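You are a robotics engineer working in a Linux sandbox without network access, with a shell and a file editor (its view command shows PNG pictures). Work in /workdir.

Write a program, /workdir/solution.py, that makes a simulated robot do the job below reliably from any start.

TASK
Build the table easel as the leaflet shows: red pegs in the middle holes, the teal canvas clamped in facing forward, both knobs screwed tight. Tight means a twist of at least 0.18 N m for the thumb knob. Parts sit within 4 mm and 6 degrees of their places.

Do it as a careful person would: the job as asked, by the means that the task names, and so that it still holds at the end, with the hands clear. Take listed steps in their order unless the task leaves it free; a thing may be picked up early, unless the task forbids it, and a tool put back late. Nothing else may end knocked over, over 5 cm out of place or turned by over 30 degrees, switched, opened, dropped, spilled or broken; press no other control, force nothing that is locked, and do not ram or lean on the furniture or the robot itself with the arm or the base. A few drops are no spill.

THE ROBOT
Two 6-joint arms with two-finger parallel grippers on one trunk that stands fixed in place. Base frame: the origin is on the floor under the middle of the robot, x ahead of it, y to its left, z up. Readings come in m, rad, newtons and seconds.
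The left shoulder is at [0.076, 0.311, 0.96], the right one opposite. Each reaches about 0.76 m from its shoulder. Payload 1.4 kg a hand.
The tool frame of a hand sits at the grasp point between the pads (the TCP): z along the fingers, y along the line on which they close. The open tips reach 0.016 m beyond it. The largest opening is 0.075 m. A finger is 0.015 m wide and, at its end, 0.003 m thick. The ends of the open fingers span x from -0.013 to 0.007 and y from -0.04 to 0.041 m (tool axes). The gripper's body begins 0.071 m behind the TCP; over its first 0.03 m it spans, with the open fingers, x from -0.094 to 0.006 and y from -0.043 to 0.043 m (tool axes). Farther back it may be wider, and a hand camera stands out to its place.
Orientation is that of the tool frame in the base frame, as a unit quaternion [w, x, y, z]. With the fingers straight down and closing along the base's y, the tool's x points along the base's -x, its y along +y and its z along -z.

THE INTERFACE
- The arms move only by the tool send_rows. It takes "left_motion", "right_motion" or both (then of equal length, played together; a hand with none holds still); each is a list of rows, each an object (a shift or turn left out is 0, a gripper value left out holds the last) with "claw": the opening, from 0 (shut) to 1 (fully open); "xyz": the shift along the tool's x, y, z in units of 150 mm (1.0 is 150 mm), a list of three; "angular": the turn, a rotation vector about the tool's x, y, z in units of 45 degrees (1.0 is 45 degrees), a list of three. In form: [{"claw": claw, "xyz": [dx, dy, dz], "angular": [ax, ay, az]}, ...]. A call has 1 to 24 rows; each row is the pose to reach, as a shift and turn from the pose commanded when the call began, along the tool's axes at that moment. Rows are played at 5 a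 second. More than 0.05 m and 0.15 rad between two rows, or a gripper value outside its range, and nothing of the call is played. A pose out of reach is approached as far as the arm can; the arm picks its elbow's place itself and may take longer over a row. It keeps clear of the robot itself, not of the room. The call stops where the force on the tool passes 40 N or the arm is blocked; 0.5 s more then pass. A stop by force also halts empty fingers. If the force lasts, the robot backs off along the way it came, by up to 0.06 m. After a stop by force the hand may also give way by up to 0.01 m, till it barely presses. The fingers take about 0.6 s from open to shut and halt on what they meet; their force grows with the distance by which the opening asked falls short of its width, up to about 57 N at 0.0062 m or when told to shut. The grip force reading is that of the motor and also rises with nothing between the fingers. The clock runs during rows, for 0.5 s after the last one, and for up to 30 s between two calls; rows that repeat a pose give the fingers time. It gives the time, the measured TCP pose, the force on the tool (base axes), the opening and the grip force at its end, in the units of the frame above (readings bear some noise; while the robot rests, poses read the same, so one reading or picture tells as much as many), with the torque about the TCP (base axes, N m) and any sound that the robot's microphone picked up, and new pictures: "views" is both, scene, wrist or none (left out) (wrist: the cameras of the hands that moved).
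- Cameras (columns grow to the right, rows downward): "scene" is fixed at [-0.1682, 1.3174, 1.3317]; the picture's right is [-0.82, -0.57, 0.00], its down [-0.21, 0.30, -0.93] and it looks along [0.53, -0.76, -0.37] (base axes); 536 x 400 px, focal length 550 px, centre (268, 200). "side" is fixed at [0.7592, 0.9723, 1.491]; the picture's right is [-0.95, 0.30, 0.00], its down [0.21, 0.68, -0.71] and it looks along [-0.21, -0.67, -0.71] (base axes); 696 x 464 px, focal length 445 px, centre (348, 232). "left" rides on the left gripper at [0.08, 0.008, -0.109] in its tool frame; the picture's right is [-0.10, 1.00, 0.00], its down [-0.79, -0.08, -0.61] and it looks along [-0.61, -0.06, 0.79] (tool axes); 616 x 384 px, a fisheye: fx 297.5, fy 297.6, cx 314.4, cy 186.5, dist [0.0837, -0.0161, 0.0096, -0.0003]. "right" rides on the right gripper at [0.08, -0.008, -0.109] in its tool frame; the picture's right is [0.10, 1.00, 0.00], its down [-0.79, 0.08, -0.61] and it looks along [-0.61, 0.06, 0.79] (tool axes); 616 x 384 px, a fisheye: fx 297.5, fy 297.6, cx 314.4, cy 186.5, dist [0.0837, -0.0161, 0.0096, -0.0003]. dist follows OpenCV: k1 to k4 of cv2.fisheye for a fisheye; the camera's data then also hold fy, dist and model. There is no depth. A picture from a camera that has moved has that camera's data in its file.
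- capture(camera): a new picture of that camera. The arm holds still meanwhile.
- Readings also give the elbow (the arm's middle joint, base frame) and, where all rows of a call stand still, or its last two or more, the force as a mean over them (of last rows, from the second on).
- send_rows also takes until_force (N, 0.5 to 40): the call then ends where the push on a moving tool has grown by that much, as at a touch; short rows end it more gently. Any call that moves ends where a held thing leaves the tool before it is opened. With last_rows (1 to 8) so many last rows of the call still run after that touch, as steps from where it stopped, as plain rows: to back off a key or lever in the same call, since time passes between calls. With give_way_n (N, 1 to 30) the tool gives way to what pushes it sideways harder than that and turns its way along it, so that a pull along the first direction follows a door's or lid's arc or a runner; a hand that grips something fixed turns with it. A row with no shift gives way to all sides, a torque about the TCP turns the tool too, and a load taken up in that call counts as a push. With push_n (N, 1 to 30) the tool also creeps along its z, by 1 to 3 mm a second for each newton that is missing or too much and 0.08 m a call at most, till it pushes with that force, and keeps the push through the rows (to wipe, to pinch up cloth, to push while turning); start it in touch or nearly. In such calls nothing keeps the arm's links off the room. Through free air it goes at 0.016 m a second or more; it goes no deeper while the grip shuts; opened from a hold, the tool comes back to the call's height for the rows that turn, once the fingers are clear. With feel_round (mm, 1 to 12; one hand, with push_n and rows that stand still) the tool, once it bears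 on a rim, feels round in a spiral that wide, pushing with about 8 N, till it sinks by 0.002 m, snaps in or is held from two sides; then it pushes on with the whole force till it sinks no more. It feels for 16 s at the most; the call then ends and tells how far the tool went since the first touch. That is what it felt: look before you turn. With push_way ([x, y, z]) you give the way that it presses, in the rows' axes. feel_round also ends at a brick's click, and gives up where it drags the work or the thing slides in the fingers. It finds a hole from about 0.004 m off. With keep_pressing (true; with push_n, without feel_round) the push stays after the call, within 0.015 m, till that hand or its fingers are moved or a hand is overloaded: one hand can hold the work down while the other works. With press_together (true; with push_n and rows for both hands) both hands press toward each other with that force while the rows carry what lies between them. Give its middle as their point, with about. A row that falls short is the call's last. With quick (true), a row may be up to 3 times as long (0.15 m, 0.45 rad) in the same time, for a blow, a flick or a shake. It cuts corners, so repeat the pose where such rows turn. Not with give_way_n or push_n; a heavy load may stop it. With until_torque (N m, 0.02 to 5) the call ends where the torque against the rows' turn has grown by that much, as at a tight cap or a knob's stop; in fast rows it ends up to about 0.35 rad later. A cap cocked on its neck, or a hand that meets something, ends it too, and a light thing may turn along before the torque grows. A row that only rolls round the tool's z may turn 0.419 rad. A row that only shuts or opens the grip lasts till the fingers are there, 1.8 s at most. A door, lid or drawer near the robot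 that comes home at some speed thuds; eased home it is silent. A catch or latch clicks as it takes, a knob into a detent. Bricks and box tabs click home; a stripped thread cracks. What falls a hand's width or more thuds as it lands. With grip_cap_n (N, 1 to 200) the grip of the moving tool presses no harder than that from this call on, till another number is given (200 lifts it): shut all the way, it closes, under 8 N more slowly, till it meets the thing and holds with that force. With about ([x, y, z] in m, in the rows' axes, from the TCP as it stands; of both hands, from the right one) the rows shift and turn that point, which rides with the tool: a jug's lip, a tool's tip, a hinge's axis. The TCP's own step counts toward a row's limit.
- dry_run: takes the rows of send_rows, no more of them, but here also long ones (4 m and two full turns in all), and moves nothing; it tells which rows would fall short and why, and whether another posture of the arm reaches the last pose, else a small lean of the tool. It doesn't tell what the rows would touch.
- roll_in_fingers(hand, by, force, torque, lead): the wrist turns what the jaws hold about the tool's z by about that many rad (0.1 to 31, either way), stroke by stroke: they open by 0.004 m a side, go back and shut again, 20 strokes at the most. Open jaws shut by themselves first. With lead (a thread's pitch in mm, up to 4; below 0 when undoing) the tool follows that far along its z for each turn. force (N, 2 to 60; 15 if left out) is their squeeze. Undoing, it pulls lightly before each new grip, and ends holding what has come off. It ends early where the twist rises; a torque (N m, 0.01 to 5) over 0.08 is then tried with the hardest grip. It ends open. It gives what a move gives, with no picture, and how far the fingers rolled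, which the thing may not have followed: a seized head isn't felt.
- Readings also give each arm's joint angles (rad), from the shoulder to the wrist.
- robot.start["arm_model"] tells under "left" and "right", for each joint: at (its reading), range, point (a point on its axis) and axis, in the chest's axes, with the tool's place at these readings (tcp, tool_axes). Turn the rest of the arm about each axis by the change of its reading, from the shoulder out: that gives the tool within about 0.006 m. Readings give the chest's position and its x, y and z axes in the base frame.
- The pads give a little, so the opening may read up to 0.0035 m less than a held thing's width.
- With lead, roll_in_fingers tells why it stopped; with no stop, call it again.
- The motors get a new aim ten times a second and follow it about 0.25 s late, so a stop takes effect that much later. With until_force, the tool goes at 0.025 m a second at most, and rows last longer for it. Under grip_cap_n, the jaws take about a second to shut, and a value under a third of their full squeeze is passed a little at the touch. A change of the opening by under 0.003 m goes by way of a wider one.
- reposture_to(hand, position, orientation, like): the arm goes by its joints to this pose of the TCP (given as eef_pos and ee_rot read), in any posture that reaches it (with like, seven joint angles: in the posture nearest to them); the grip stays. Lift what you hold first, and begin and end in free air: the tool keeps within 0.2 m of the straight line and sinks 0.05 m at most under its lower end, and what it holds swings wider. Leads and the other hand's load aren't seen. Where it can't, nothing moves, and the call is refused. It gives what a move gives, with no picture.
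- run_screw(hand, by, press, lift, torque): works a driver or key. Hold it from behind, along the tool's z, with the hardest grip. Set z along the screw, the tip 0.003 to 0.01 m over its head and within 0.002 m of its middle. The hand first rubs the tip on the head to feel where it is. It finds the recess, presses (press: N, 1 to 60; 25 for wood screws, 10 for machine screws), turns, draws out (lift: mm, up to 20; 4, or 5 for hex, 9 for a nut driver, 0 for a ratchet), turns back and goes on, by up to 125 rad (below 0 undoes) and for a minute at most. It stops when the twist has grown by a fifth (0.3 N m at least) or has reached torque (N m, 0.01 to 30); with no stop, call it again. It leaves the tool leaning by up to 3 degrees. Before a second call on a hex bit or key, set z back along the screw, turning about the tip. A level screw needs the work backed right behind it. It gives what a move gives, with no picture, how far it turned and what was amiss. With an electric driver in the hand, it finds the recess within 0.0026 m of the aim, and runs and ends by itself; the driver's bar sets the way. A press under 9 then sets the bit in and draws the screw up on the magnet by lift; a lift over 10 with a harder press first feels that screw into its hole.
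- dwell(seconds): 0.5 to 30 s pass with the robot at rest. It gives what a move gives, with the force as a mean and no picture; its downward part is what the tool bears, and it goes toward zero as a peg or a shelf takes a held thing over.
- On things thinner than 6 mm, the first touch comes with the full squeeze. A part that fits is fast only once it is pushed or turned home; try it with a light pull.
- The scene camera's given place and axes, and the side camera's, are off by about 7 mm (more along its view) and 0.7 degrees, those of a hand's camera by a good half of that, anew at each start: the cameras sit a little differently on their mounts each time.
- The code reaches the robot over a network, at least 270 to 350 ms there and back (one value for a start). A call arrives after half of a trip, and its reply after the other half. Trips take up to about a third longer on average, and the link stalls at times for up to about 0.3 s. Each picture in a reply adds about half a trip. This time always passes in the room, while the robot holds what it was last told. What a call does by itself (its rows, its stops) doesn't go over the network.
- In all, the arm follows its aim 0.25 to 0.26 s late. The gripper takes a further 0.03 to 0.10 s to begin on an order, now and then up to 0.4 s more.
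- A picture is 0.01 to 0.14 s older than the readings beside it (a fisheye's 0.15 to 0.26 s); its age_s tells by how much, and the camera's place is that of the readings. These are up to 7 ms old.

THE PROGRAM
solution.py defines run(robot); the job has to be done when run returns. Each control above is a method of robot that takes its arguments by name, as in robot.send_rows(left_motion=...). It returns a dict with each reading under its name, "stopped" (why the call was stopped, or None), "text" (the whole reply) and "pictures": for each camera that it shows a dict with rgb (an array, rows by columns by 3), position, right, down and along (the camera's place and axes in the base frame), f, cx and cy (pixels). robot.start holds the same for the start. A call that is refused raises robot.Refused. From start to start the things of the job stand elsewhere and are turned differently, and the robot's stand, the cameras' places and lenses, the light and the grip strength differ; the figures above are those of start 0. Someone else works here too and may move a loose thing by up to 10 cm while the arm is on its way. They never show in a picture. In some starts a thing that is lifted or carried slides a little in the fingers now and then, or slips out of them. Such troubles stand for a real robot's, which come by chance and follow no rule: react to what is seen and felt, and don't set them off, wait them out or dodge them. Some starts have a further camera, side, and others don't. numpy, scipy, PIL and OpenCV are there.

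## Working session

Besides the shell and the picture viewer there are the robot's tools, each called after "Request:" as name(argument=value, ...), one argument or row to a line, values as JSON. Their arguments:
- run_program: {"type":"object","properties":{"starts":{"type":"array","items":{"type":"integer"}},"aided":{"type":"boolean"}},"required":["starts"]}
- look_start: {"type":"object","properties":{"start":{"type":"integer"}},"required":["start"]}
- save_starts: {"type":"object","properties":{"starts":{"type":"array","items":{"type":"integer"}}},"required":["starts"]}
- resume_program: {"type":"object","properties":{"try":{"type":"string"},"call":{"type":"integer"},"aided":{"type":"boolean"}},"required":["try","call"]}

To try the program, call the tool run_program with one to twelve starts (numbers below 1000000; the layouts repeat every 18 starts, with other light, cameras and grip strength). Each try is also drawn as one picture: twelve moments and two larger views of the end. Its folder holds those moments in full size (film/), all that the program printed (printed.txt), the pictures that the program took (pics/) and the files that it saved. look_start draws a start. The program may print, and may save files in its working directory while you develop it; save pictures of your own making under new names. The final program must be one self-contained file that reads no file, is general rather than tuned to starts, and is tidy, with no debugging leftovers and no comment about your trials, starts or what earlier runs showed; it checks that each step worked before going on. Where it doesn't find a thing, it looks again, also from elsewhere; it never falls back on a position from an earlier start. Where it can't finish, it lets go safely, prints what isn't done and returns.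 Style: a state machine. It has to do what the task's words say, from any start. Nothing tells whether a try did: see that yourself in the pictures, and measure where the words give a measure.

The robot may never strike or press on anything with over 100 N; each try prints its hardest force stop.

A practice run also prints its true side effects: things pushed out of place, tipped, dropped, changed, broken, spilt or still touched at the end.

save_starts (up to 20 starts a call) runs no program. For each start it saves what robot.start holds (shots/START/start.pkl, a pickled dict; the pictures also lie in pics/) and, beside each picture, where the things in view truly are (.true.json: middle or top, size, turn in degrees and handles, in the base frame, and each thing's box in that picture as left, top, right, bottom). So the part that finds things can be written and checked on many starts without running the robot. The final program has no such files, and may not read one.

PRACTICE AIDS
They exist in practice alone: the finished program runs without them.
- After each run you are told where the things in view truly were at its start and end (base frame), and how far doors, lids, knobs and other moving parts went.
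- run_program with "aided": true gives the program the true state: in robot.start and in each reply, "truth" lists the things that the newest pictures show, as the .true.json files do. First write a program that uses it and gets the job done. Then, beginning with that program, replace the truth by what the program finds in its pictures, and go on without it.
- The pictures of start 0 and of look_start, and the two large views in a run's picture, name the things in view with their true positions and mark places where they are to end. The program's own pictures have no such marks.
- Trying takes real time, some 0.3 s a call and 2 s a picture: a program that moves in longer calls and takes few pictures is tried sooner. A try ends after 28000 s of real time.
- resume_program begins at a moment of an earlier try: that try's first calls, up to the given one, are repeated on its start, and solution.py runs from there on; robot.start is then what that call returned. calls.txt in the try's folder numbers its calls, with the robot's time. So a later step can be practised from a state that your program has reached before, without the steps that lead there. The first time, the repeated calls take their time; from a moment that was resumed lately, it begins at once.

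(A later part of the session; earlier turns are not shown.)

```bash
cd /workdir; cat src/d_vision.py src/e_belief.py
```

```text
from c_parts import *

# ---------------------------------------------------------------- pictures

# Colours as log(red / green), log(blue / green) and log(brightness), all against the table's:
# the middle and the spread of each.
COLOURS = {
    "table": ((0.0, 0.0, 0.0), (0.045, 0.05, 0.7)),
    "wood": ((0.42, -0.17, 0.4), (0.09, 0.09, 0.7)),
    "brown": ((0.43, -0.07, -0.35), (0.07, 0.08, 0.45)),
    "maroon": ((0.51, -0.01, -0.2), (0.09, 0.09, 0.6)),
    "red": ((1.1, 0.05, -0.2), (0.25, 0.15, 0.7)),
    "black": ((0.19, 0.18, -0.75), (0.08, 0.09, 0.5)),
    "steel": ((0.17, 0.15, -0.1), (0.08, 0.09, 1.0)),
    "teal": ((-0.55, 0.12, -0.1), (0.25, 0.12, 0.6)),
    "white": ((0.24, 0.15, 0.7), (0.08, 0.09, 0.35)),
}
USUAL_TABLE_COLOUR = vec(-0.2, -0.2, 5.5)


class View:
    """A picture of a hand's camera, with what the robot read when it was taken."""

    def __init__(self, hand, picture, mount, table_colour):
        self.hand = hand
        self.focal = vec(picture["f"], picture.get("fy", picture["f"]))
        self.centre, self.lens = vec(picture["cx"], picture["cy"]), np.array(picture["dist"], float)
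        self.q = inverse(hand, camera_pose(picture) @ inv(mount))[0]
        self.image = cv2.GaussianBlur(np.array(picture["rgb"], np.float32), (0, 0), 0.6)
        self.size = vec(*self.image.shape[1::-1])
        red, green, blue = np.moveaxis(cv2.GaussianBlur(self.image, (0, 0), 0.5) + 4, 2, 0)
        tints = np.log(np.dstack([red / green, blue / green, red + green + blue]))
        table = (np.abs(tints[..., :2] - table_colour[:2]).max(2) < 0.13) & (tints[..., 0] < -0.05)
        self.table_colour = np.median(tints[table], 0) if table.mean() > 0.03 else table_colour
        self.tints = tints - np.float32(self.table_colour)
        self.likenesses = {}

    def likeness(self, colours):
        """For each pixel, from 0 to 1, how well it fits one of these colours."""
        if colours not in self.likenesses:
            away = np.min([(((self.tints - np.float32(COLOURS[c][0])) / np.float32(COLOURS[c][1]))
                            ** 2).sum(2) for c in colours], axis=0)
            self.likenesses[colours] = np.minimum(2 * np.exp(-0.5 * away), 1)
        return self.likenesses[colours]

    def project(self, points):
        """Pixels of points that are given in the camera's frame."""
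        off_axis = np.hypot(points[..., 0], points[..., 1]) + 1e-12
        t = np.minimum(np.arctan2(off_axis, points[..., 2]), 1.6)
        k, t2 = self.lens, t * t
        scale = t * (1 + t2 * (k[0] + t2 * (k[1] + t2 * (k[2] + t2 * k[3])))) / off_axis
        return self.centre + self.focal * points[..., :2] * scale[..., None]

    def inside(self, pixels, border=3):
        return ((pixels > border) & (pixels < self.size - 1 - border)).all(-1)

    def edge_peaks(self, pixels, normals, reach, colours, inner, outer):
        """Along each normal, the likeliest edges within reach: their offsets and their scores.
        inner and outer tell whether the side before it has these colours and the side beyond
        it others."""
        steps = np.arange(-reach - 3, reach + 3.01, 0.5)
        line = pixels[:, None] + steps[:, None] * normals[:, None]
        across = normals[:, None, ::-1] * vec(-1, 1)
        before, middle, after = (sample(self.image, line + k * across, cv2.INTER_CUBIC)
                                 for k in (-1.2, 0, 1.2))
        profile = (before + middle + after) / 3
        slope = np.linalg.norm(profile[:, 6:-4] - profile[:, 4:-6], axis=2)
        askew = np.linalg.norm(after - before, axis=2)[:, 5:-5] / 2.4
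        strength = (slope - askew) / (profile[:, 5:-5].mean(2) + 30)
        like = sample(self.likeness(colours), line)
        score = np.clip((strength - 0.02) / 0.09, 0, 1)
        score *= 1 - inner[:, None] * 0.85 * (1 - np.maximum(like[:, :-10], like[:, 2:-8]))
        score *= 1 - outer[:, None] * 0.7 * np.minimum(like[:, 10:], like[:, 8:-2])
        a, b, c = slope[:, :-2], slope[:, 1:-1], slope[:, 2:]
        score = np.where((b >= a) & (b > c) & self.inside(line[:, 6:-6], 1), score[:, 1:-1], 0)
        offset = steps[6:-6] + np.clip(0.25 * (a - c) / np.minimum(a - 2 * b + c, -1e-9), -0.5, 0.5)
        best = np.argsort(-score, axis=1)[:, :2 + int(reach / 6)]
        return np.take_along_axis(offset, best, 1), np.take_along_axis(score, best, 1)


def sample(image, pixels, how=cv2.INTER_LINEAR):
    return cv2.remap(image, pixels.astype(np.float32), None, how, borderMode=cv2.BORDER_REPLICATE)


def camera_pose(picture):
    u, _, vt = np.linalg.svd(np.column_stack([picture[k] for k in ("right", "down", "along")]))
    return pose(u @ vt, picture["position"])


def hidden(eye, points, placed, grown):
    """Which points lie behind one of the placed shapes, given as (shape, pose)."""
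    result = np.zeros(len(points), bool)
    rays = points - eye
    lengths = (rays ** 2).sum(1)
    for shape, T in placed:
        toward = apply(T, shape.middle) - eye
        nearest = np.clip(rays @ toward / lengths, 0, 1)[:, None] * rays - toward
        near = np.flatnonzero(((nearest ** 2).sum(1) < (shape.radius + grown) ** 2) & ~result)
        if len(near):
            back = inv(T)
            result[near] = shape.hides(apply(back, eye), apply(back, points[near]), grown)
    return result


# ---------------------------------------------------------------- fitting a shape to a picture's edges

class Outline:
    """The edges of a placed shape that a camera should see, as short search lines."""

    def __init__(self, view, camera, shape, T, pivot, others, alike):
        to_camera, eye = inv(camera) @ T, camera[:3, 3]
        k, points, outward, contour = shape.edges_seen_from(apply(inv(T), eye))
        seen = apply(to_camera, points)
        pixels = view.project(seen)
        run = (view.project(seen + 1e-5 * shape.tangents[k] @ to_camera[:3, :3].T) - pixels) / 1e-5
        length = np.linalg.norm(run, axis=1) * shape.spacing[k]
        spacing = np.clip(length.sum() / 260, 2.0, 7.0)
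        use = np.flatnonzero(shape.lots[k] < length / spacing)
        use = use[~shape.hides(apply(inv(T), eye), shape.points[k[use]], -0.0003)]
        self.whole = len(use)
        use = use[view.inside(pixels[use]) & (seen[use, 2] > 0.015)]
        use = use[~hidden(eye, apply(T, points[use]), others, 0.0015)]
        k, seen, self.pixels, run = k[use], seen[use], pixels[use], run[use]
        points, outward = apply(T, points[use]), outward[use] @ T[:3, :3].T
        normals = run[:, ::-1] * vec(-1, 1) / (np.linalg.norm(run, axis=1, keepdims=True) + 1e-9)
        slope = np.stack([((view.project(seen + 1e-5 * e) - self.pixels) * normals).sum(1)
                          for e in camera[:3, :3]], 1) / 1e-5
        sign = np.where((slope * outward).sum(1) < 0, -1.0, 1.0)[:, None]
        self.normals, slope = normals * sign, slope * sign
        self.jacobian = np.hstack([slope, np.cross(points - pivot, slope)])
        beyond = eye + 6 * (points + 0.002 * outward - eye)
        self.contour, self.rim = contour[use], shape.rim[k]
        self.free = self.contour & ~hidden(eye, beyond, alike + [(shape, T)], 0.0)
        self.weight = np.where(self.free | self.rim, 1.0, 0.4) * np.minimum(spacing / 4, 1)
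        self.scale = np.median(np.linalg.norm(slope, axis=1)) if len(use) else 1.0

    def search(self, view, reach, colours):
        inner = np.where(self.contour | self.rim, 1.0, 0.6)
        self.offsets, self.scores = view.edge_peaks(self.pixels, self.normals, reach, colours,
                                                    inner, self.free * 1.0)

    def agreement(self, motions, blur):
        """For each motion, line and edge found there, how well the moved line meets that edge."""
        misses = (motions @ self.jacobian.T)[..., None] - self.offsets
        return self.scores * np.exp(-0.5 * np.minimum((misses / blur) ** 2, 30))

    def best_motion(self, start, spread, blurs, random):
        """The likeliest small motion of the shape and its precision; the shape is expected at
        the motion start, with this covariance."""
        prior = np.linalg.inv(spread)

        def worth(motions, blur):
            fit = np.log(0.1 + self.agreement(motions, blur).sum(2)) @ self.weight
            return 0.5 * fit - 0.5 * (((motions - start) @ prior) * (motions - start)).sum(1)

        motions = np.zeros((1, 6))
        if blurs[0] > 1.5:
            draws = random.standard_normal((500, 6)) * random.uniform(0.3, 1.5, (500, 1))
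            motions = np.vstack([motions, start + draws @ np.linalg.cholesky(spread).T])
            motions = motions[np.argsort(-worth(motions, blurs[0]))[:10]]
        J = self.jacobian
        for blur in blurs:
            share = self.agreement(motions, blur)
            share *= self.weight[:, None] / (0.1 + share.sum(2, keepdims=True)) / blur ** 2
            precision = (J.T * share.sum(2)[:, None]) @ J
            pull = (share * self.offsets).sum(2) @ J + prior @ start
            motions = np.linalg.solve(precision + prior, pull[..., None])[..., 0]
        best = np.argmax(worth(motions, blurs[-1]))
        return motions[best], precision[best]


class Fit:
    """A shape's pose fitted to one picture. motion is how far it went from the expected pose
    (a shift of the pivot and a turn); quality is the share of its outline that was found."""

    def __init__(self, view, camera, shape, T, colours, spread, others, alike, random):
        self.pivot = pivot = apply(T, shape.middle)
        self.motion, self.precision = np.zeros(6), np.zeros((6, 6))
        self.quality = self.evidence = self.lines = self.share = 0.0
        doubt = None
        for _ in range(4):
            step = shift(*(pivot + self.motion[:3])) @ pose(rotation(self.motion[3:])) @ shift(*-pivot)
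            outline = Outline(view, camera, shape, step @ T, pivot + self.motion[:3], others, alike)
            if len(outline.pixels) < 8:
                self.quality = self.evidence = self.lines = self.share = 0.0
                return
            J = outline.jacobian
            if doubt is None:
                doubt = np.percentile(np.sqrt(((J @ spread) * J).sum(1)), 80)
            finest = max(0.7, 0.0002 * outline.scale)
            outline.search(view, int(np.clip(2.5 * doubt + 2.5, 3, 45)), colours)
            blurs = np.geomspace(np.clip(doubt / 2.5, 1.5 * finest, 7), finest, 6)
            motion, self.precision = outline.best_motion(-self.motion, spread, blurs, random)
            self.motion = self.motion + motion
            found = np.minimum(2 * outline.agreement(motion[None], 1.3 * finest)[0].max(1), 1)
            firm = outline.weight * np.where(outline.free | outline.rim, 1.0, 0.4)
            self.quality, self.evidence = found @ firm / firm.sum(), found @ firm
            self.lines, self.share = firm.sum(), len(found) / outline.whole
            doubt = np.percentile(np.abs(J @ motion), 90) / 6
            if doubt < 0.25:
                return
from d_vision import *

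# ---------------------------------------------------------------- what is believed about arms and parts

# Standard deviations of an arm's unknowns. Its joints truly stand off their readings by an offset,
# a gain, a sag under gravity and a play that changes with every move; its camera and its fingers
# sit a little off their places.
ARM_DOUBT = np.concatenate([
    vec(15, 30, 35, 45, 25, 30), vec(8, 10, 14, 10, 5, 4), vec(0, 2, 4, 12, 15, 12),
    vec(3.5, 2.5, 2.5, 3, 3, 3), vec(3, 3, 5, 12, 12, 12), vec(1, 1, 1, 6, 6, 6)]) * 1e-3
OFFSET, GAIN, SAG, PLAY, MOUNT, TIP = (slice(6 * k, 6 * k + 6) for k in range(6))
USUAL_JOINTS = vec(0, 0.6, 1.7, 0.5, 0, 0)
FIT_FLOOR = np.diag(vec(1.5e-4, 1.5e-4, 1.5e-4, 1.5e-3, 1.5e-3, 1.5e-3) ** 2)
MOST_BODIES = 20
GOOD_FIT = 0.62

PAINT = {"foot": ("wood",), "upright": ("wood",), "ledge": ("wood",), "rail": ("wood",),
         "clamp": ("maroon",), "peg": ("red",), "knob": ("black",), "cup": ("steel",),
         "canvas": ("teal", "white", "wood"), "peg block": ("brown",), "canvas block": ("brown",),
         "leaflet": ("white",)}


def nudge(v):
    return pose(rotation(v[3:]), v[:3])


def lever(T, pivot):
    """Turns a small motion in the frame T into one of the pivot, along the base's axes."""
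    R = T[:3, :3]
    return np.block([[R, np.cross(R.T, pivot - T[:3, 3]).T], [np.zeros((3, 3)), R]])


def hand_shapes(opening, T):
    return [(jaws(round(opening * 1000)), T), (PALM, T)]


def gravity_torques(hand, q):
    T, places, ways = forward(hand, q, True)
    weights = ((12, places[..., 1:3, :].mean(-2)), (9, places[..., 2:4, :].mean(-2)),
               (5, places[..., 4, :]), (7, T[..., :3, :] @ vec(-0.04, 0, -0.1, 1)))
    torques = np.zeros(np.shape(q))
    for (weight, centre), last in zip(weights, (2, 3, 4, 6)):
        arm = np.cross(centre[..., None, :] - places, -weight * EZ)
        torques[..., :last] += (ways * arm).sum(-1)[..., :last]
    return torques - vec(0, 6, 3, 0, 0, 0)


class Arm:
    """An arm's readings, its last command and its errors as far as they are known."""

    def __init__(self, hand, first, mount):
        self.hand, self.mount = hand, mount
        self.slots = slice(first, first + len(ARM_DOUBT))
        self.errors = np.zeros(len(ARM_DOUBT))
        self.q, self.opening, self.force = np.zeros(6), FULL_OPENING, np.zeros(3)
        self.table_colour = USUAL_TABLE_COLOUR
        self.command, self.bias = np.eye(4), np.zeros(6)

    def terms(self, q):
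        return np.ones(6), q - USUAL_JOINTS, gravity_torques(self.hand, q), np.ones(6)

    def joint_errors(self, q):
        return sum(self.errors[part] * term
                   for part, term in zip((OFFSET, GAIN, SAG, PLAY), self.terms(q)))

    def links(self, q):
        T, places, ways = forward(self.hand, q + self.joint_errors(q), True)
        return T @ nudge(self.errors[TIP]), places, ways

    def tool(self, q=None):
        """Where the tool truly is at these readings."""
        return self.links(self.q if q is None else q)[0]

    def camera_in_tool(self):
        return self.mount @ nudge(self.errors[MOUNT])

    def solve(self, T):
        """The readings at which the tool is truly at T, and the room that the joints have there."""
        true, bend = inverse(self.hand, T @ inv(nudge(self.errors[TIP])))
        q = true - self.joint_errors(true - self.errors[OFFSET])
        return q, np.minimum(joint_room(q), bend - 0.1)

    def jacobian(self, pivot, with_mount):
        """How a point of the tool (or of the camera) moves with this arm's errors."""
        T, places, ways = self.links(self.q)
        joints = np.vstack([np.cross(ways, pivot - places).T, ways.T])
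        return np.hstack([joints * term for term in self.terms(self.q)]
                         + [lever(T @ self.camera_in_tool(), pivot) * with_mount, lever(T, pivot)])

    def gripper(self):
        return hand_shapes(self.opening, self.tool())


class Body:
    """A thing in the room: on the table (no parent), in a hand (an Arm) or on another body."""

    def __init__(self, kind, slots, T):
        self.kind, self.shape, self.slots = kind, SHAPES[kind], slots
        self.parent, self.local, self.built_in = None, T, False

    @property
    def pose(self):
        return frame_of(self.parent) @ self.local

    @property
    def middle(self):
        return apply(self.pose, self.shape.middle)


def frame_of(parent):
    if parent is None:
        return np.eye(4)
    return parent.tool() if isinstance(parent, Arm) else parent.pose


class Belief:
    """A Kalman filter over both arms' errors and the poses of all bodies."""

    def __init__(self, mounts):
        n = len(ARM_DOUBT)
        self.arms = {hand: Arm(hand, k * n, mounts[hand]) for k, hand in enumerate(HANDS)}
        self.bodies = []
        self.spread = np.zeros((2 * n + 6 * MOST_BODIES,) * 2)
        self.random = np.random.default_rng(0)
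        for arm in self.arms.values():
            self.reset(arm.slots, np.diag(ARM_DOUBT ** 2))

    def reset(self, slots, spread):
        self.spread[slots, :] = self.spread[:, slots] = 0
        self.spread[slots, slots] = spread

    def all(self, kind):
        return [body for body in self.bodies if body.kind == kind]

    def held(self, arm):
        return next((body for body in self.bodies if body.parent is arm), None)

    def add(self, kind, T, doubt):
        taken = [body.slots.start for body in self.bodies]
        first = next(k for k in range(2 * len(ARM_DOUBT), len(self.spread), 6) if k not in taken)
        self.bodies.append(Body(kind, slice(first, first + 6), T))
        self.put(self.bodies[-1], None, T, doubt)
        return self.bodies[-1]

    def put(self, body, parent, T, doubt):
        """Start anew with the body at T, carried by the parent. See loosen for the doubt."""
        body.parent, body.local = parent, inv(frame_of(parent)) @ T
        self.reset(body.slots, 0)
        self.loosen(body, doubt)

    def loosen(self, body, doubt, axes=None):
        """Add doubt about a body's pose: three shifts and three turns about a frame's axes
        (the base's axes at the body's middle, unless a frame is given)."""
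        axes = shift(*body.middle) if axes is None else axes
        A = np.linalg.solve(lever(body.pose, body.middle), lever(axes, body.middle))
        self.spread[body.slots, body.slots] += A @ np.diag(np.square(doubt)) @ A.T

    def arm_moved(self, arm, q):
        way = np.abs(q - arm.q).max()
        arm.q = q
        if way > 0.002:
            kept = 0.85 * np.exp(-way / 0.5)
            play = slice(arm.slots.start + PLAY.start, arm.slots.start + PLAY.stop)
            arm.errors[PLAY] *= kept
            self.spread[play, :] *= kept
            self.spread[:, play] *= kept
            self.spread[play, play] += np.diag((1 - kept ** 2) * ARM_DOUBT[PLAY] ** 2)

    def jacobian(self, thing, pivot, with_mount=False):
        """How a point that rides with a body or an arm moves with all the unknowns."""
        J = np.zeros((6, len(self.spread)))
        while isinstance(thing, Body):
            J[:, thing.slots] = lever(thing.pose, pivot)
            thing = thing.parent
        if thing is not None:
            J[:, thing.slots] = thing.jacobian(pivot, with_mount)
        return J

    def doubt_between(self, a, b, point):
        """The covariance of how a stands to b, at this point."""
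        J = self.jacobian(a, point) - self.jacobian(b, point)
        return J @ self.spread @ J.T

    def camera(self, view):
        arm = self.arms[view.hand]
        self.arm_moved(arm, view.q)
        return arm.tool() @ arm.camera_in_tool()

    def scenery(self, without=None):
        """Everything that may stand in a camera's way, as (shape, pose)."""
        return ([(body.shape, body.pose) for body in self.bodies if body is not without]
                + [part for arm in self.arms.values() for part in arm.gripper()])

    def fit(self, view, body):
        camera = self.camera(view)
        J = self.jacobian(body, body.middle) - self.jacobian(self.arms[view.hand], body.middle, True)
        alike = [(other.shape, other.pose) for other in self.bodies
                 if other is not body and set(PAINT[other.kind]) & set(PAINT[body.kind])]
        fit = Fit(view, camera, body.shape, body.pose, PAINT[body.kind],
                  J @ self.spread @ J.T + FIT_FLOOR, self.scenery(body), alike, self.random)
        fit.jacobian = J
        return fit

    def learn(self, fit):
        link = self.spread @ fit.jacobian.T
        spread = fit.jacobian @ link + FIT_FLOOR
        change = link @ np.linalg.solve(spread, fit.motion)
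        self.spread -= link @ np.linalg.solve(np.eye(6) + fit.precision @ spread, fit.precision) @ link.T
        self.spread = (self.spread + self.spread.T) / 2
        for arm in self.arms.values():
            arm.errors += change[arm.slots]
        for body in self.bodies:
            body.local = body.local @ nudge(change[body.slots])

    def observe(self, view, bodies):
        """Fit these bodies to the picture in turn and learn from the good fits."""
        fits = {}
        for body in bodies:
            fits[body] = fit = self.fit(view, body)
            if fit.quality > GOOD_FIT and fit.evidence > 6:
                self.learn(fit)
        return fits

    def seat_camera(self, view):
        """Learn from the open fingers' outlines how the camera sits on the hand."""
        arm = self.arms[view.hand]
        shape = jaws(round(arm.opening * 1000))
        camera, T = self.camera(view), arm.tool()
        pivot = apply(T, shape.middle)
        J = self.jacobian(arm, pivot) - self.jacobian(arm, pivot, True)
        fit = Fit(view, camera, shape, T, ("black", "steel"), J @ self.spread @ J.T + FIT_FLOOR,
                  [(PALM, T @ shift(0, 0, 0.008))], [], self.random)
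        fit.jacobian = J
        if fit.quality > 0.5:
            self.learn(fit)
        return fit
```

```bash
cd /workdir; cat src/f_motion.py src/g_survey.py exp/dev.py exp/logger.py exp/e6.py
```

```text
from e_belief import *

# ---------------------------------------------------------------- keeping clear

FAR = 0.03
TRAVEL_GAP = 0.018
LINK_RADIUS = 0.042


class Trouble(Exception):
    """A step did not work; the text says what was seen or felt."""


def link_balls(places):
    """Centres of balls that cover an arm from its shoulder to its wrist."""
    shares = np.linspace(0, 1, 6)[:, None]
    return np.concatenate([places[..., k, None, :] * (1 - shares) + places[..., k + 1, None, :] * shares
                           for k in (1, 2)] + [places[..., 4:5, :]], -2)


class Room:
    """What an arm has to keep clear of, with its opening and its load as (shape, pose in the
    tool). The load may come near the obstacles that are listed as mates."""

    def __init__(self, arm, opening, obstacles, load=None, mates=(), other=None):
        self.arm, self.load = arm, load
        self.hand = [jaws(round(opening * 1000)), PALM, CAMERA]
        self.obstacles, self.mates, self.other = list(obstacles), list(mates), other

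    def gaps(self, Q, on_table=False):
        """The least gap, up to FAR, at each of these joint readings. With on_table, the
        fingertips and the load may come down to the table."""
        poses, places, _ = self.arm.links(np.atleast_2d(Q))
        balls, gaps = link_balls(places), []
        moving = [(shape, poses, self.obstacles + self.mates) for shape in self.hand]
        if self.load:
            moving.append((self.load[0], poses @ self.load[1], self.obstacles))
        for shape, where, obstacles in moving:
            gaps += [shape_gap(shape, where, still, T, FAR) for still, T in obstacles]
            gaps.append(shape_gap(shape, where, TRUNK, np.eye(4), FAR))
            if not on_table or shape in (PALM, CAMERA):
                gaps.append((where[:, 2, :3] @ shape.corners.T).min(1) + where[:, 2, 3] - TABLE_Z)
        for still, T in self.obstacles + self.mates:
            gaps.append(still.gap(apply(inv(T), balls), FAR + LINK_RADIUS).min(1) - LINK_RADIUS)
        if self.other:
            gaps += self.gaps_to_other_arm(moving, balls)
        return np.minimum(np.min(gaps, axis=0), FAR)

    def gaps_to_other_arm(self, moving, balls):
        extra = 0.012
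        T, places, _ = self.other.links(self.other.q)
        theirs, reach = link_balls(places), FAR + LINK_RADIUS + extra
        gaps = [np.linalg.norm(balls[:, :, None] - theirs, axis=3).min((1, 2)) - 2 * LINK_RADIUS]
        for shape, where, _ in moving:
            local = (theirs - where[:, None, :3, 3]) @ where[:, :3, :3]
            gaps.append(shape.gap(local, reach).min(1) - LINK_RADIUS)
        for still in (jaws(round(self.other.opening * 1000)), PALM, CAMERA):
            gaps.append(still.gap(apply(inv(T), balls), reach).min(1) - LINK_RADIUS)
            gaps += [shape_gap(shape, where, still, T, FAR + extra) for shape, where, _ in moving]
        return [gap - extra for gap in gaps]

    def route(self, start, goal, random):
        """Waypoints of a clear way between two postures, or None."""
        ends = np.minimum(self.gaps([start, goal]) - 0.002, TRAVEL_GAP)

        def clear(a, b):
            n = 2 + int(joint_way(a, b) / 0.012)
            Q = np.linspace(a, b, n)
            for part in (Q[n // 2 % 6::6], Q):
                needed = np.minimum(np.minimum(ends[0] + 0.25 * joint_way(part, start),
                                               ends[1] + 0.25 * joint_way(part, goal)), TRAVEL_GAP)
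                if len(part) and (self.gaps(part) < needed).any():
                    return False
            return True

        if clear(start, goal):
            return [start, goal]
        trees = [[start]], [[goal]]
        for attempt in range(160):
            mine, theirs = trees[attempt % 2], trees[1 - attempt % 2]
            via = self.waypoint(mine[0][0], theirs[0][0], attempt, random)
            if joint_room(via) < 0.03 or self.gaps(via)[0] < TRAVEL_GAP:
                continue
            way = min(mine, key=lambda w: joint_way(w[-1], via))
            if not clear(way[-1], via):
                continue
            mine.append(way + [via])
            for rest in sorted(theirs, key=lambda w: joint_way(w[-1], via))[:3]:
                if clear(via, rest[-1]):
                    way = mine[-1] + rest[::-1]
                    way, k = way[::-1] if attempt % 2 else way, 1
                    while k < len(way) - 1:
                        k += 0 if clear(way[k - 1], way[k + 1]) and way.pop(k) is not None else 1
                    return way
        return None

    def waypoint(self, near, far, attempt, random):
        """A posture worth trying on the way: raised, drawn in, and more random as attempts fail."""
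        q = near + random.uniform(0, 0.6) ** 2 * (far - near)
        q = q + random.normal(0, 0.02 + 0.004 * attempt, 6)
        T = forward(self.arm.hand, q)
        inward = unit((arm_base(self.arm.hand) - T[:3, 3]) * vec(1, 1, 0))
        T = moved(T, random.uniform(0, 0.16) * EZ + random.uniform(0, 0.12) ** 1.2 * inward)
        return np.clip(inverse(self.arm.hand, T)[0], JOINT_LOW + 0.05, JOINT_HIGH - 0.05)


def joint_way(a, b):
    """About how far the hand's farthest point travels between two postures."""
    return np.linalg.norm((a - b) * vec(0.55, 0.5, 0.4, 0.28, 0.22, 0.14), axis=-1)


# ---------------------------------------------------------------- moving the arms

# How far a joint's command has to lead before friction lets the joint follow.
STICTION = vec(4, 17, 13, 13, 10, 7) * 1e-3
SHAKE = STICTION * vec(1, 1, -1, 1, 1, 1)


def tool_reading(reply, hand):
    w, x, y, z = reply[hand + "_ee_rot"]
    return pose(Rotation.from_quat([x, y, z, w]).as_matrix(), reply[hand + "_eef_pos"])


def shaken(Q, first, last):
    """These postures with a small shake added, which keeps the joints from sticking."""
    n = len(Q)
    return Q + (np.linspace(first, last, n) * (-1) ** np.arange(n))[:, None] * SHAKE


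class Driver:
    """Moves the arms and takes pictures, and keeps the belief's readings up to date."""

    def __init__(self, robot):
        self.robot, start = robot, robot.start
        self.belief = Belief({hand: inv(tool_reading(start, hand)) @ camera_pose(start["pictures"][hand])
                              for hand in HANDS})
        self.arms = self.belief.arms
        self.read(start)
        for hand, arm in self.arms.items():
            arm.command = tool_reading(start, hand)

    def other(self, arm):
        return next(a for a in self.arms.values() if a is not arm)

    def read(self, reply):
        for hand, arm in self.arms.items():
            self.belief.arm_moved(arm, inverse(hand, tool_reading(reply, hand))[0])
            arm.opening = reply[hand + "_opening"]
            arm.force = np.array(reply[hand + "_contact_force"], float)
        return reply

    def picture(self, arm):
        shot = self.robot.capture(camera=arm.hand)["pictures"][arm.hand]
        view = View(arm.hand, shot, arm.mount, arm.table_colour)
        arm.table_colour = view.table_colour
        return view

    def room(self, arm, mates=(), without=(), opening=None):
        """The arm's surroundings as they are believed to be now."""
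        held = self.belief.held(arm)
        rest = [b for b in self.belief.bodies if b is not held and b not in without]
        return Room(arm, arm.opening if opening is None else opening,
                    [(b.shape, b.pose) for b in rest if b not in mates],
                    held and (held.shape, held.local),
                    [(b.shape, b.pose) for b in rest if b in mates], self.other(arm))

    def send(self, arm, poses, opening=None, **options):
        """Command these poses, one per row."""
        for first in range(0, len(poses), 24):
            rows = []
            for T in poses[first:first + 24]:
                step = inv(arm.command) @ T
                rows.append({"xyz": (step[:3, 3] / 0.15).tolist(),
                             "angular": (rotvec(step) / (np.pi / 4)).tolist()})
                if opening is not None:
                    rows[-1]["claw"] = float(np.clip(opening / FULL_OPENING, 0, 1))
            reply = self.read(self.robot.send_rows(**{arm.hand + "_motion": rows}, **options))
            arm.command = T
            if reply["stopped"]:
                self.resume(arm, reply)
                raise Trouble(f"the {arm.hand} arm was stopped: {reply['stopped']}")
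        return reply

    def resume(self, arm, reply):
        """After a call that ended where it liked, command the pose at which the tool rests."""
        arm.command = tool_reading(reply, arm.hand)
        try:
            self.read(self.robot.reposture_to(hand=arm.hand, position=list(reply[arm.hand + "_eef_pos"]),
                                              orientation=list(reply[arm.hand + "_ee_rot"])))
        except self.robot.Refused:
            pass

    def play(self, arm, Q, **options):
        """Command these joint readings, one per row; steps that are too long are divided."""
        Q = np.clip(np.array(Q) + arm.bias, JOINT_LOW - 0.02, JOINT_HIGH + 0.02)
        poses, last = [], arm.command
        for T in forward(arm.hand, Q):
            distance, angle = apart(last, T)
            n = 1 + int(max(distance / 0.048, angle / 0.145))
            poses += [blend(last, T, (k + 1) / n) for k in range(n)]
            last = T
        return self.send(arm, poses, **options)

    def paced(self, arm, way, speed):
        """Postures along these waypoints, one per row, at up to this speed and gently at the ends."""
        Q = np.vstack([np.linspace(a, b, 2 + int(joint_way(a, b) / 0.004)) for a, b in zip(way, way[1:])])
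        T = forward(arm.hand, Q)
        cosines = (np.einsum("nij,nij->n", T[1:, :3, :3], T[:-1, :3, :3]) - 1) / 2
        rows = np.maximum(np.linalg.norm(np.diff(T[:, :3, 3], axis=0), axis=1) / (0.2 * speed),
                          np.arccos(np.clip(cosines, -1, 1)) / min(0.13, speed))
        rows = np.r_[0, np.cumsum(rows + 1e-9)]
        n = int(rows[-1] + 2.5)
        steps = np.minimum(np.minimum(np.arange(1, n + 1), np.arange(n, 0, -1)) / 2.5, 1)
        at = np.cumsum(steps) / steps.sum() * rows[-1]
        return np.column_stack([np.interp(at, rows, joint) for joint in Q.T])

    def follow(self, arm, way, speed, settle=False, **options):
        """Go along the waypoints, leading each joint by its friction."""
        Q = self.paced(arm, way, speed)
        lead, leads = np.zeros(6), []
        for step in np.diff(np.vstack([way[0], Q]), axis=0):
            lead = np.clip(lead + 4 * step, -0.7 * STICTION, 0.7 * STICTION)
            leads.append(lead)
        rest = self.calming(way[-1]) if settle else (Q + leads)[-1:]
        reply = self.play(arm, np.vstack([Q + leads, rest]), **options)
        if settle:
            arm.bias += 0.4 * np.clip(way[-1] - arm.q, -0.01, 0.01)
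        return reply

    @staticmethod
    def calming(q):
        """A fading shake about a posture, after which friction holds the joints right there."""
        return np.vstack([shaken(np.tile(q, (11, 1)), 2.0, 0.6), q])

    def travel(self, arm, goal, speed=0.2, settle=False, opening=None, mates=()):
        """Go to a posture along a clear way."""
        widest = None if opening is None else max(opening, arm.opening)
        way = self.room(arm, mates, opening=widest).route(arm.q, goal, self.belief.random)
        if way is None:
            raise Trouble(f"no clear way for the {arm.hand} arm")
        self.follow(arm, way, speed, settle, opening=opening)

    def straight(self, arm, start, goal):
        """Postures that take the tool along a straight line."""
        n = 2 + int(apart(start, goal)[0] / 0.01)
        return arm.solve(np.array([blend(start, goal, s) for s in np.linspace(0, 1, n)]))[0]

    def line(self, arm, goal, speed=0.06, settle=False, **options):
        return self.follow(arm, self.straight(arm, arm.tool(), goal), speed, settle, **options)

    def settle(self, arm, goal, within, tries=4):
        """Bring the tool to rest at the goal, as exactly as asked; gives the miss."""
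        for _ in range(tries):
            q = arm.solve(goal)[0]
            self.play(arm, self.calming(q))
            miss = apart(arm.tool(), goal)[0]
            if miss < within:
                break
            arm.bias += 0.6 * np.clip(q - arm.q, -0.01, 0.01)
        return miss

    def jaws_to(self, arm, opening, **options):
        return self.send(arm, [arm.command] * 2, opening, **options)
from f_motion import *

# ---------------------------------------------------------------- looking

# Joint angles, in degrees, from which the hands' cameras see the whole table between them.
SURVEY = {
    "left": ((-26, 5, 92, 81, 1, 26), (-32, 40, 49, 80, 12, 22), (-17, 35, 61, 72, 6, -39),
             (15, 19, 91, 70, -10, 40), (22, 20, 76, 63, 11, -31), (38, 10, 88, 81, -7, -39)),
    "right": ((41, 21, 74, 78, 9, -31), (37, 42, 46, 80, -13, -32), (21, 24, 84, 66, 8, -72),
              (3, 33, 65, 62, -5, 46), (12, 19, 77, 73, -20, -2), (6, -5, 102, 81, 0, 4)),
}
PARKED = vec(1.0, -0.05, 1.45, 1.2, 0, 0)


def parked(arm):
    return PARKED * vec(SIDE[arm.hand], 1, 1, 1, 1, 1)


def vantages(driver, arm, lens, point, room, distances=(0.09, 0.26), count=4000):
    """Clear postures from which the arm's camera has a free look at the point, nearest first."""
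    random = driver.belief.random
    away = random.standard_normal((count, 3))
    away[:, 2] = np.abs(away[:, 2]) - 0.3
    away /= np.linalg.norm(away, axis=1, keepdims=True)
    distance = np.sort(random.uniform(*distances, count))
    across = np.cross(away, point - arm_base(arm.hand) + EZ * 0.05)
    across /= np.linalg.norm(across, axis=1, keepdims=True)
    cameras = np.tile(np.eye(4), (count, 1, 1))
    cameras[:, :3, :3] = (np.stack([across, np.cross(-away, across), -away], 2)
                          @ axis_turns(2, random.uniform(-np.pi, np.pi, count))
                          @ axis_turns(0, random.uniform(-0.42, -0.12, count))
                          @ axis_turns(1, random.uniform(-0.3, 0.3, count)))
    cameras[:, :3, 3] = point + away * distance[:, None]
    Q, spare = arm.solve(cameras @ inv(arm.camera_in_tool()))
    Q = Q[spare > 0.06]
    return Q[room.gaps(Q) > TRAVEL_GAP] if len(Q) else Q


def best_vantage(driver, arm, lens, point, bodies, room, tries=30):
    """The posture whose picture would tell most about how the two bodies stand to each other."""
    belief = driver.belief
    J = np.vstack([belief.jacobian(body, point) for body in bodies])
    prior = np.diag(np.tile(vec(5e-4, 5e-4, 5e-4, 4e-3, 4e-3, 4e-3) ** 2, 3))
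    prior[:12, :12] += J @ belief.spread @ J.T
    prior[12:, 12:] *= 25
    between = np.hstack([np.eye(6), -np.eye(6), np.zeros((6, 6))]) * vec(1, 1, 1, 0.03, 0.03, 0.03)[:, None]
    Q = vantages(driver, arm, lens, point, room)
    scored = []
    for q in Q[np.unique((np.linspace(0, 1, tries) ** 1.6 * (len(Q) - 1)).astype(int))] if len(Q) else ():
        T = arm.tool(q)
        precision = np.linalg.inv(prior)
        for k, body in enumerate(bodies):
            others = ([(b.shape, b.pose) for b in belief.bodies if b is not body]
                      + hand_shapes(arm.opening, T) + driver.other(arm).gripper())
            outline = Outline(lens, T @ arm.camera_in_tool(), body.shape, body.pose, point, others, [])
            A = np.zeros((len(outline.pixels), 18))
            A[:, 6 * k:6 * k + 6], A[:, 12:] = outline.jacobian, -outline.jacobian
            precision += A.T @ (A * outline.weight[:, None] * 0.3)
        scored.append((np.sqrt(np.trace(between @ np.linalg.inv(precision) @ between.T))
                       + 1e-4 * joint_way(q, arm.q), q))
    return [q for _, q in sorted(scored, key=lambda pair: pair[0])]
import pickle, time as _time, os, traceback
KIND={'easel foot':'foot','easel upright':'upright','stop peg':'peg','palette cup':'cup','easel ledge':'ledge','teal canvas':'canvas','canvas clamp':'clamp','head rail':'rail','thumb knob':'knob','peg block':'peg block','canvas block':'canvas block','easel leaflet':'leaflet'}
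def true_pose(x):
    c=x['centre'];y=rad(x['yaw']);k=KIND[x['name']]
    if k=='upright': return flat(c[0],c[1],0.747,y)@turn(EX,-np.pi/2)@shift(0,0,-0.1335)
    if k=='peg': return flat(*c,y)@turn(EX,rad(x['tilt']))@shift(0,0,0.002)
    return flat(c[0],c[1],x['foot_top_z'][0],y)
def down(h,p,tilt,roll=0.0,yaw=0.0):
    d=np.array(p)-arm_base(h); a=np.arctan2(d[1],d[0])+rad(yaw)
    return pose(rotation(EZ*a)@rotation(-EY*rad(tilt))@TOOL_DOWN@rotation(EZ*rad(roll)),p)
def run(robot):
    R=Logged(robot)
    np.set_printoptions(precision=1,suppress=True,linewidth=200,formatter={'float':lambda x:'%6.1f'%x})
    try: main(R)
    except Exception: print(traceback.format_exc())
    finally: R.dump()
def save_state(R,D,name,extra=None):
    B=D.belief
    st=dict(spread=B.spread,arms={h:{k:v for k,v in a.__dict__.items()} for h,a in B.arms.items()},
        bodies=[{**{k:v for k,v in b.__dict__.items() if k not in('shape','parent')},'parent':(None if b.parent is None else b.parent.hand if isinstance(b.parent,Arm) else B.bodies.index(b.parent))} for b in B.bodies],extra=extra,calls=R.calls)
    pickle.dump(st,open('ck_%s.pkl'%name,'wb')); R.note('state',pickle.dumps(st)); print('CK',name,'call',R.calls)
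def load_state(R,path):
    st=pickle.load(open(path,'rb')); D=Driver.__new__(Driver); D.robot=R; R.calls=st['calls']
    D.belief=B=belief_from(st); D.arms=B.arms; D.extra=st['extra']
    return D
def belief_from(st):
    B=Belief({h:st['arms'][h]['mount'] for h in HANDS}); B.spread=st['spread'].copy()
    for h in HANDS: B.arms[h].__dict__.update(st['arms'][h])
    for d in st['bodies']:
        b=Body(d['kind'],d['slots'],d['local']); b.__dict__.update(d); B.bodies.append(b)
    for b in B.bodies: b.parent=None if b.parent is None else B.arms[b.parent] if isinstance(b.parent,str) else B.bodies[b.parent]
    return B
def snap(R,D):
    B=D.belief
    R.note('state',pickle.dumps(dict(spread=B.spread.astype(np.float32) if 0 else B.spread,arms={h:dict(a.__dict__) for h,a in B.arms.items()},
        bodies=[{**{k:v for k,v in b.__dict__.items() if k not in('shape','parent')},'parent':(None if b.parent is None else b.parent.hand if isinstance(b.parent,Arm) else B.bodies.index(b.parent))} for b in B.bodies])))
def show(F): return ' '.join('%s %.2f/%d'%(b.kind[:5],f.quality,f.lines) for b,f in F.items() if f.lines>0)
def delta(A,B_):
    E=inv(A)@B_; return np.r_[E[:3,3]*1e3,np.degrees(rotvec(E))]
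def tr(r,name): return [(x['centre'],x['yaw'],x['tilt']) for x in r.get('truth',[]) if KIND[x['name']]==name]
import pickle, time as _time
class Logged:
    def __init__(self, robot):
        self._r=robot; self.calls=0; self.start=robot.start; self.Refused=robot.Refused; self.log=[('start',{},self._slim(robot.start))]
    def _slim(self, r):
        if not isinstance(r,dict): return r
        d=dict(r)
        d['pictures']={k:{**{a:b for a,b in v.items() if a!='rgb'},'png':cv2.imencode('.png',np.ascontiguousarray(v['rgb'][:,:,::-1]))[1].tobytes()} for k,v in (r.get('pictures') or {}).items()}
        return d
    def __getattr__(self, name):
        f=getattr(self._r,name)
        def g(**kw):
            self.calls+=1
            try: r=f(**kw)
            except self.Refused as e:
                self.log.append((name,kw,'REFUSED '+str(e))); print('REFUSED',name,e); raise
            self.log.append((name,kw,self._slim(r))); self.last=r
            return r
        return g
    def note(self, what, data): self.log.append(('note',{'what':what},data))
    def dump(self): pickle.dump(self.log,open('log.pkl','wb'))
def look(R,D,arm,bodies=None):
    v=D.picture(arm); B=D.belief
    F=B.observe(v,bodies or sorted(B.bodies,key=lambda b:-b.shape.radius if b.kind!='foot' else -1)); print('  look',arm.hand,R.calls,show(F)); snap(R,D); return v
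def calibrate(R):
    D=Driver(R); B=D.belief; L,Rr=D.arms['left'],D.arms['right']
    for x in R.start['truth']:
        if KIND[x['name']] in SHAPES: B.add(KIND[x['name']],true_pose(x),[0.003,0.003,2e-4,1e-3,1e-3,0.02])
    V=[View(h,R.start['pictures'][h],a.mount,a.table_colour) for h,a in D.arms.items()]
    for v in V: B.seat_camera(v)
    for a in (L,Rr):
        D.travel(D.other(a),parked(D.other(a)))
        for q in SURVEY[a.hand]:
            D.travel(a,rad(q)); V.append(D.picture(a))
    qs={h:a.q for h,a in D.arms.items()}
    order=sorted(B.bodies,key=lambda b:-b.shape.radius if b.kind!='foot' else -1)
    for v in V:
        o=D.other(D.arms[v.hand]); o.q=parked(o); print(show(B.observe(v,order)))
    for h,a in D.arms.items(): B.arm_moved(a,qs[h]); print(a.errors.reshape(6,6)*1e3)
    D.lens={v.hand:v for v in V}
    return D
def pick(R,D,arm,b,G,opening):
    B=D.belief
    D.travel(arm,arm.solve(moved(b.pose@G,0.05*EZ))[0],opening=opening); look(R,D,arm)
    D.line(arm,moved(b.pose@G,0.018*EZ),settle=True); look(R,D,arm,[b])
    D.line(arm,b.pose@G,settle=True); print('grasp miss',delta(b.pose@G,arm.tool()))
    r=D.jaws_to(arm,0.0); print('grip',arm.opening,r[arm.hand+'_grasp_force'],'moved',delta(b.pose@G,arm.tool()))
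    B.put(b,arm,b.pose,[0.002,0.002,0.001,0.02,0.02,0.03]); G0=b.local.copy()
    D.line(arm,moved(arm.tool(),0.05*EZ)); look(R,D,arm,[b]); print('in hand change',delta(G0,b.local),arm.opening)
def main(R):
    print('files',os.path.exists('/workdir/NOTES.md'),os.getcwd())
    D=calibrate(R); B=D.belief; L,Rr=D.arms['left'],D.arms['right']; save_state(R,D,'cal')
    D.travel(Rr,parked(Rr))
    u=B.all('upright')[0]; foot=B.all('foot')[0]
    G=frame(vec(0,-0.0105,0.085),EY,EX); G=G if G[2,0]<0 else G@turn(EZ,np.pi)
    print(L.solve(u.pose@G))
    pick(R,D,L,u,G,0.045); save_state(R,D,'held')
    seat=foot.pose@BAR@shift(-POST_X,0,0)
    T=moved(seat,vec(0,0,0.10))@inv(u.local); print(L.solve(T))
    D.travel(L,L.solve(T)[0],speed=0.12); look(R,D,L,[u]); print(tr(R.last,'upright'),u.middle*1e3)
    p=u.pose[:3,3]; Q=vantages(D,Rr,D.lens['right'],p,D.room(Rr),(0.07,0.16),20000); print(len(Q))
    C=Rr.tool(Q)@Rr.camera_in_tool()
    for k in (0,np.argmin(C[:60,2,3])):
        D.travel(Rr,Q[k]); look(R,D,Rr,[foot,u])
    D.line(L,foot.pose@BAR@shift(-POST_X,0,0.02)@inv(u.local),settle=True); look(R,D,L,[foot,u])
    t=_time.process_time(); Q=best_vantage(D,Rr,D.lens['right'],seat[:3,3],[u,foot],D.room(Rr)); print(len(Q),_time.process_time()-t)
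    D.travel(Rr,Q[0]); look(R,D,Rr,[foot,u])
    S=lambda z:foot.pose@BAR@shift(-POST_X,0,z)
    for k in range(2):
        print('miss',D.settle(L,S(0.004)@inv(u.local),0.0005)); print('pred',delta(S(0),u.pose)); look(R,D,Rr,[foot,u]); print('seen',delta(S(0),u.pose))
    save_state(R,D,'above')
    for z0,z1 in ((0.004,-0.006),(-0.006,-0.016),(-0.016,-0.03),(-0.03,-0.042)):
        Q=L.solve(np.array([S(z)@inv(u.local) for z in np.linspace(z0,z1,12)]))[0]
        r=D.play(L,np.vstack([shaken(Q,1.2,1.2),Q[-1]])); print('pushed',z1,delta(S(0),u.pose),L.force,r['text'].count('sound'))
        look(R,D,Rr,[foot,u]); print('seen',delta(S(0),u.pose),tr(R.last,'upright'),tr(R.last,'foot'))
    save_state(R,D,'pushed')
```

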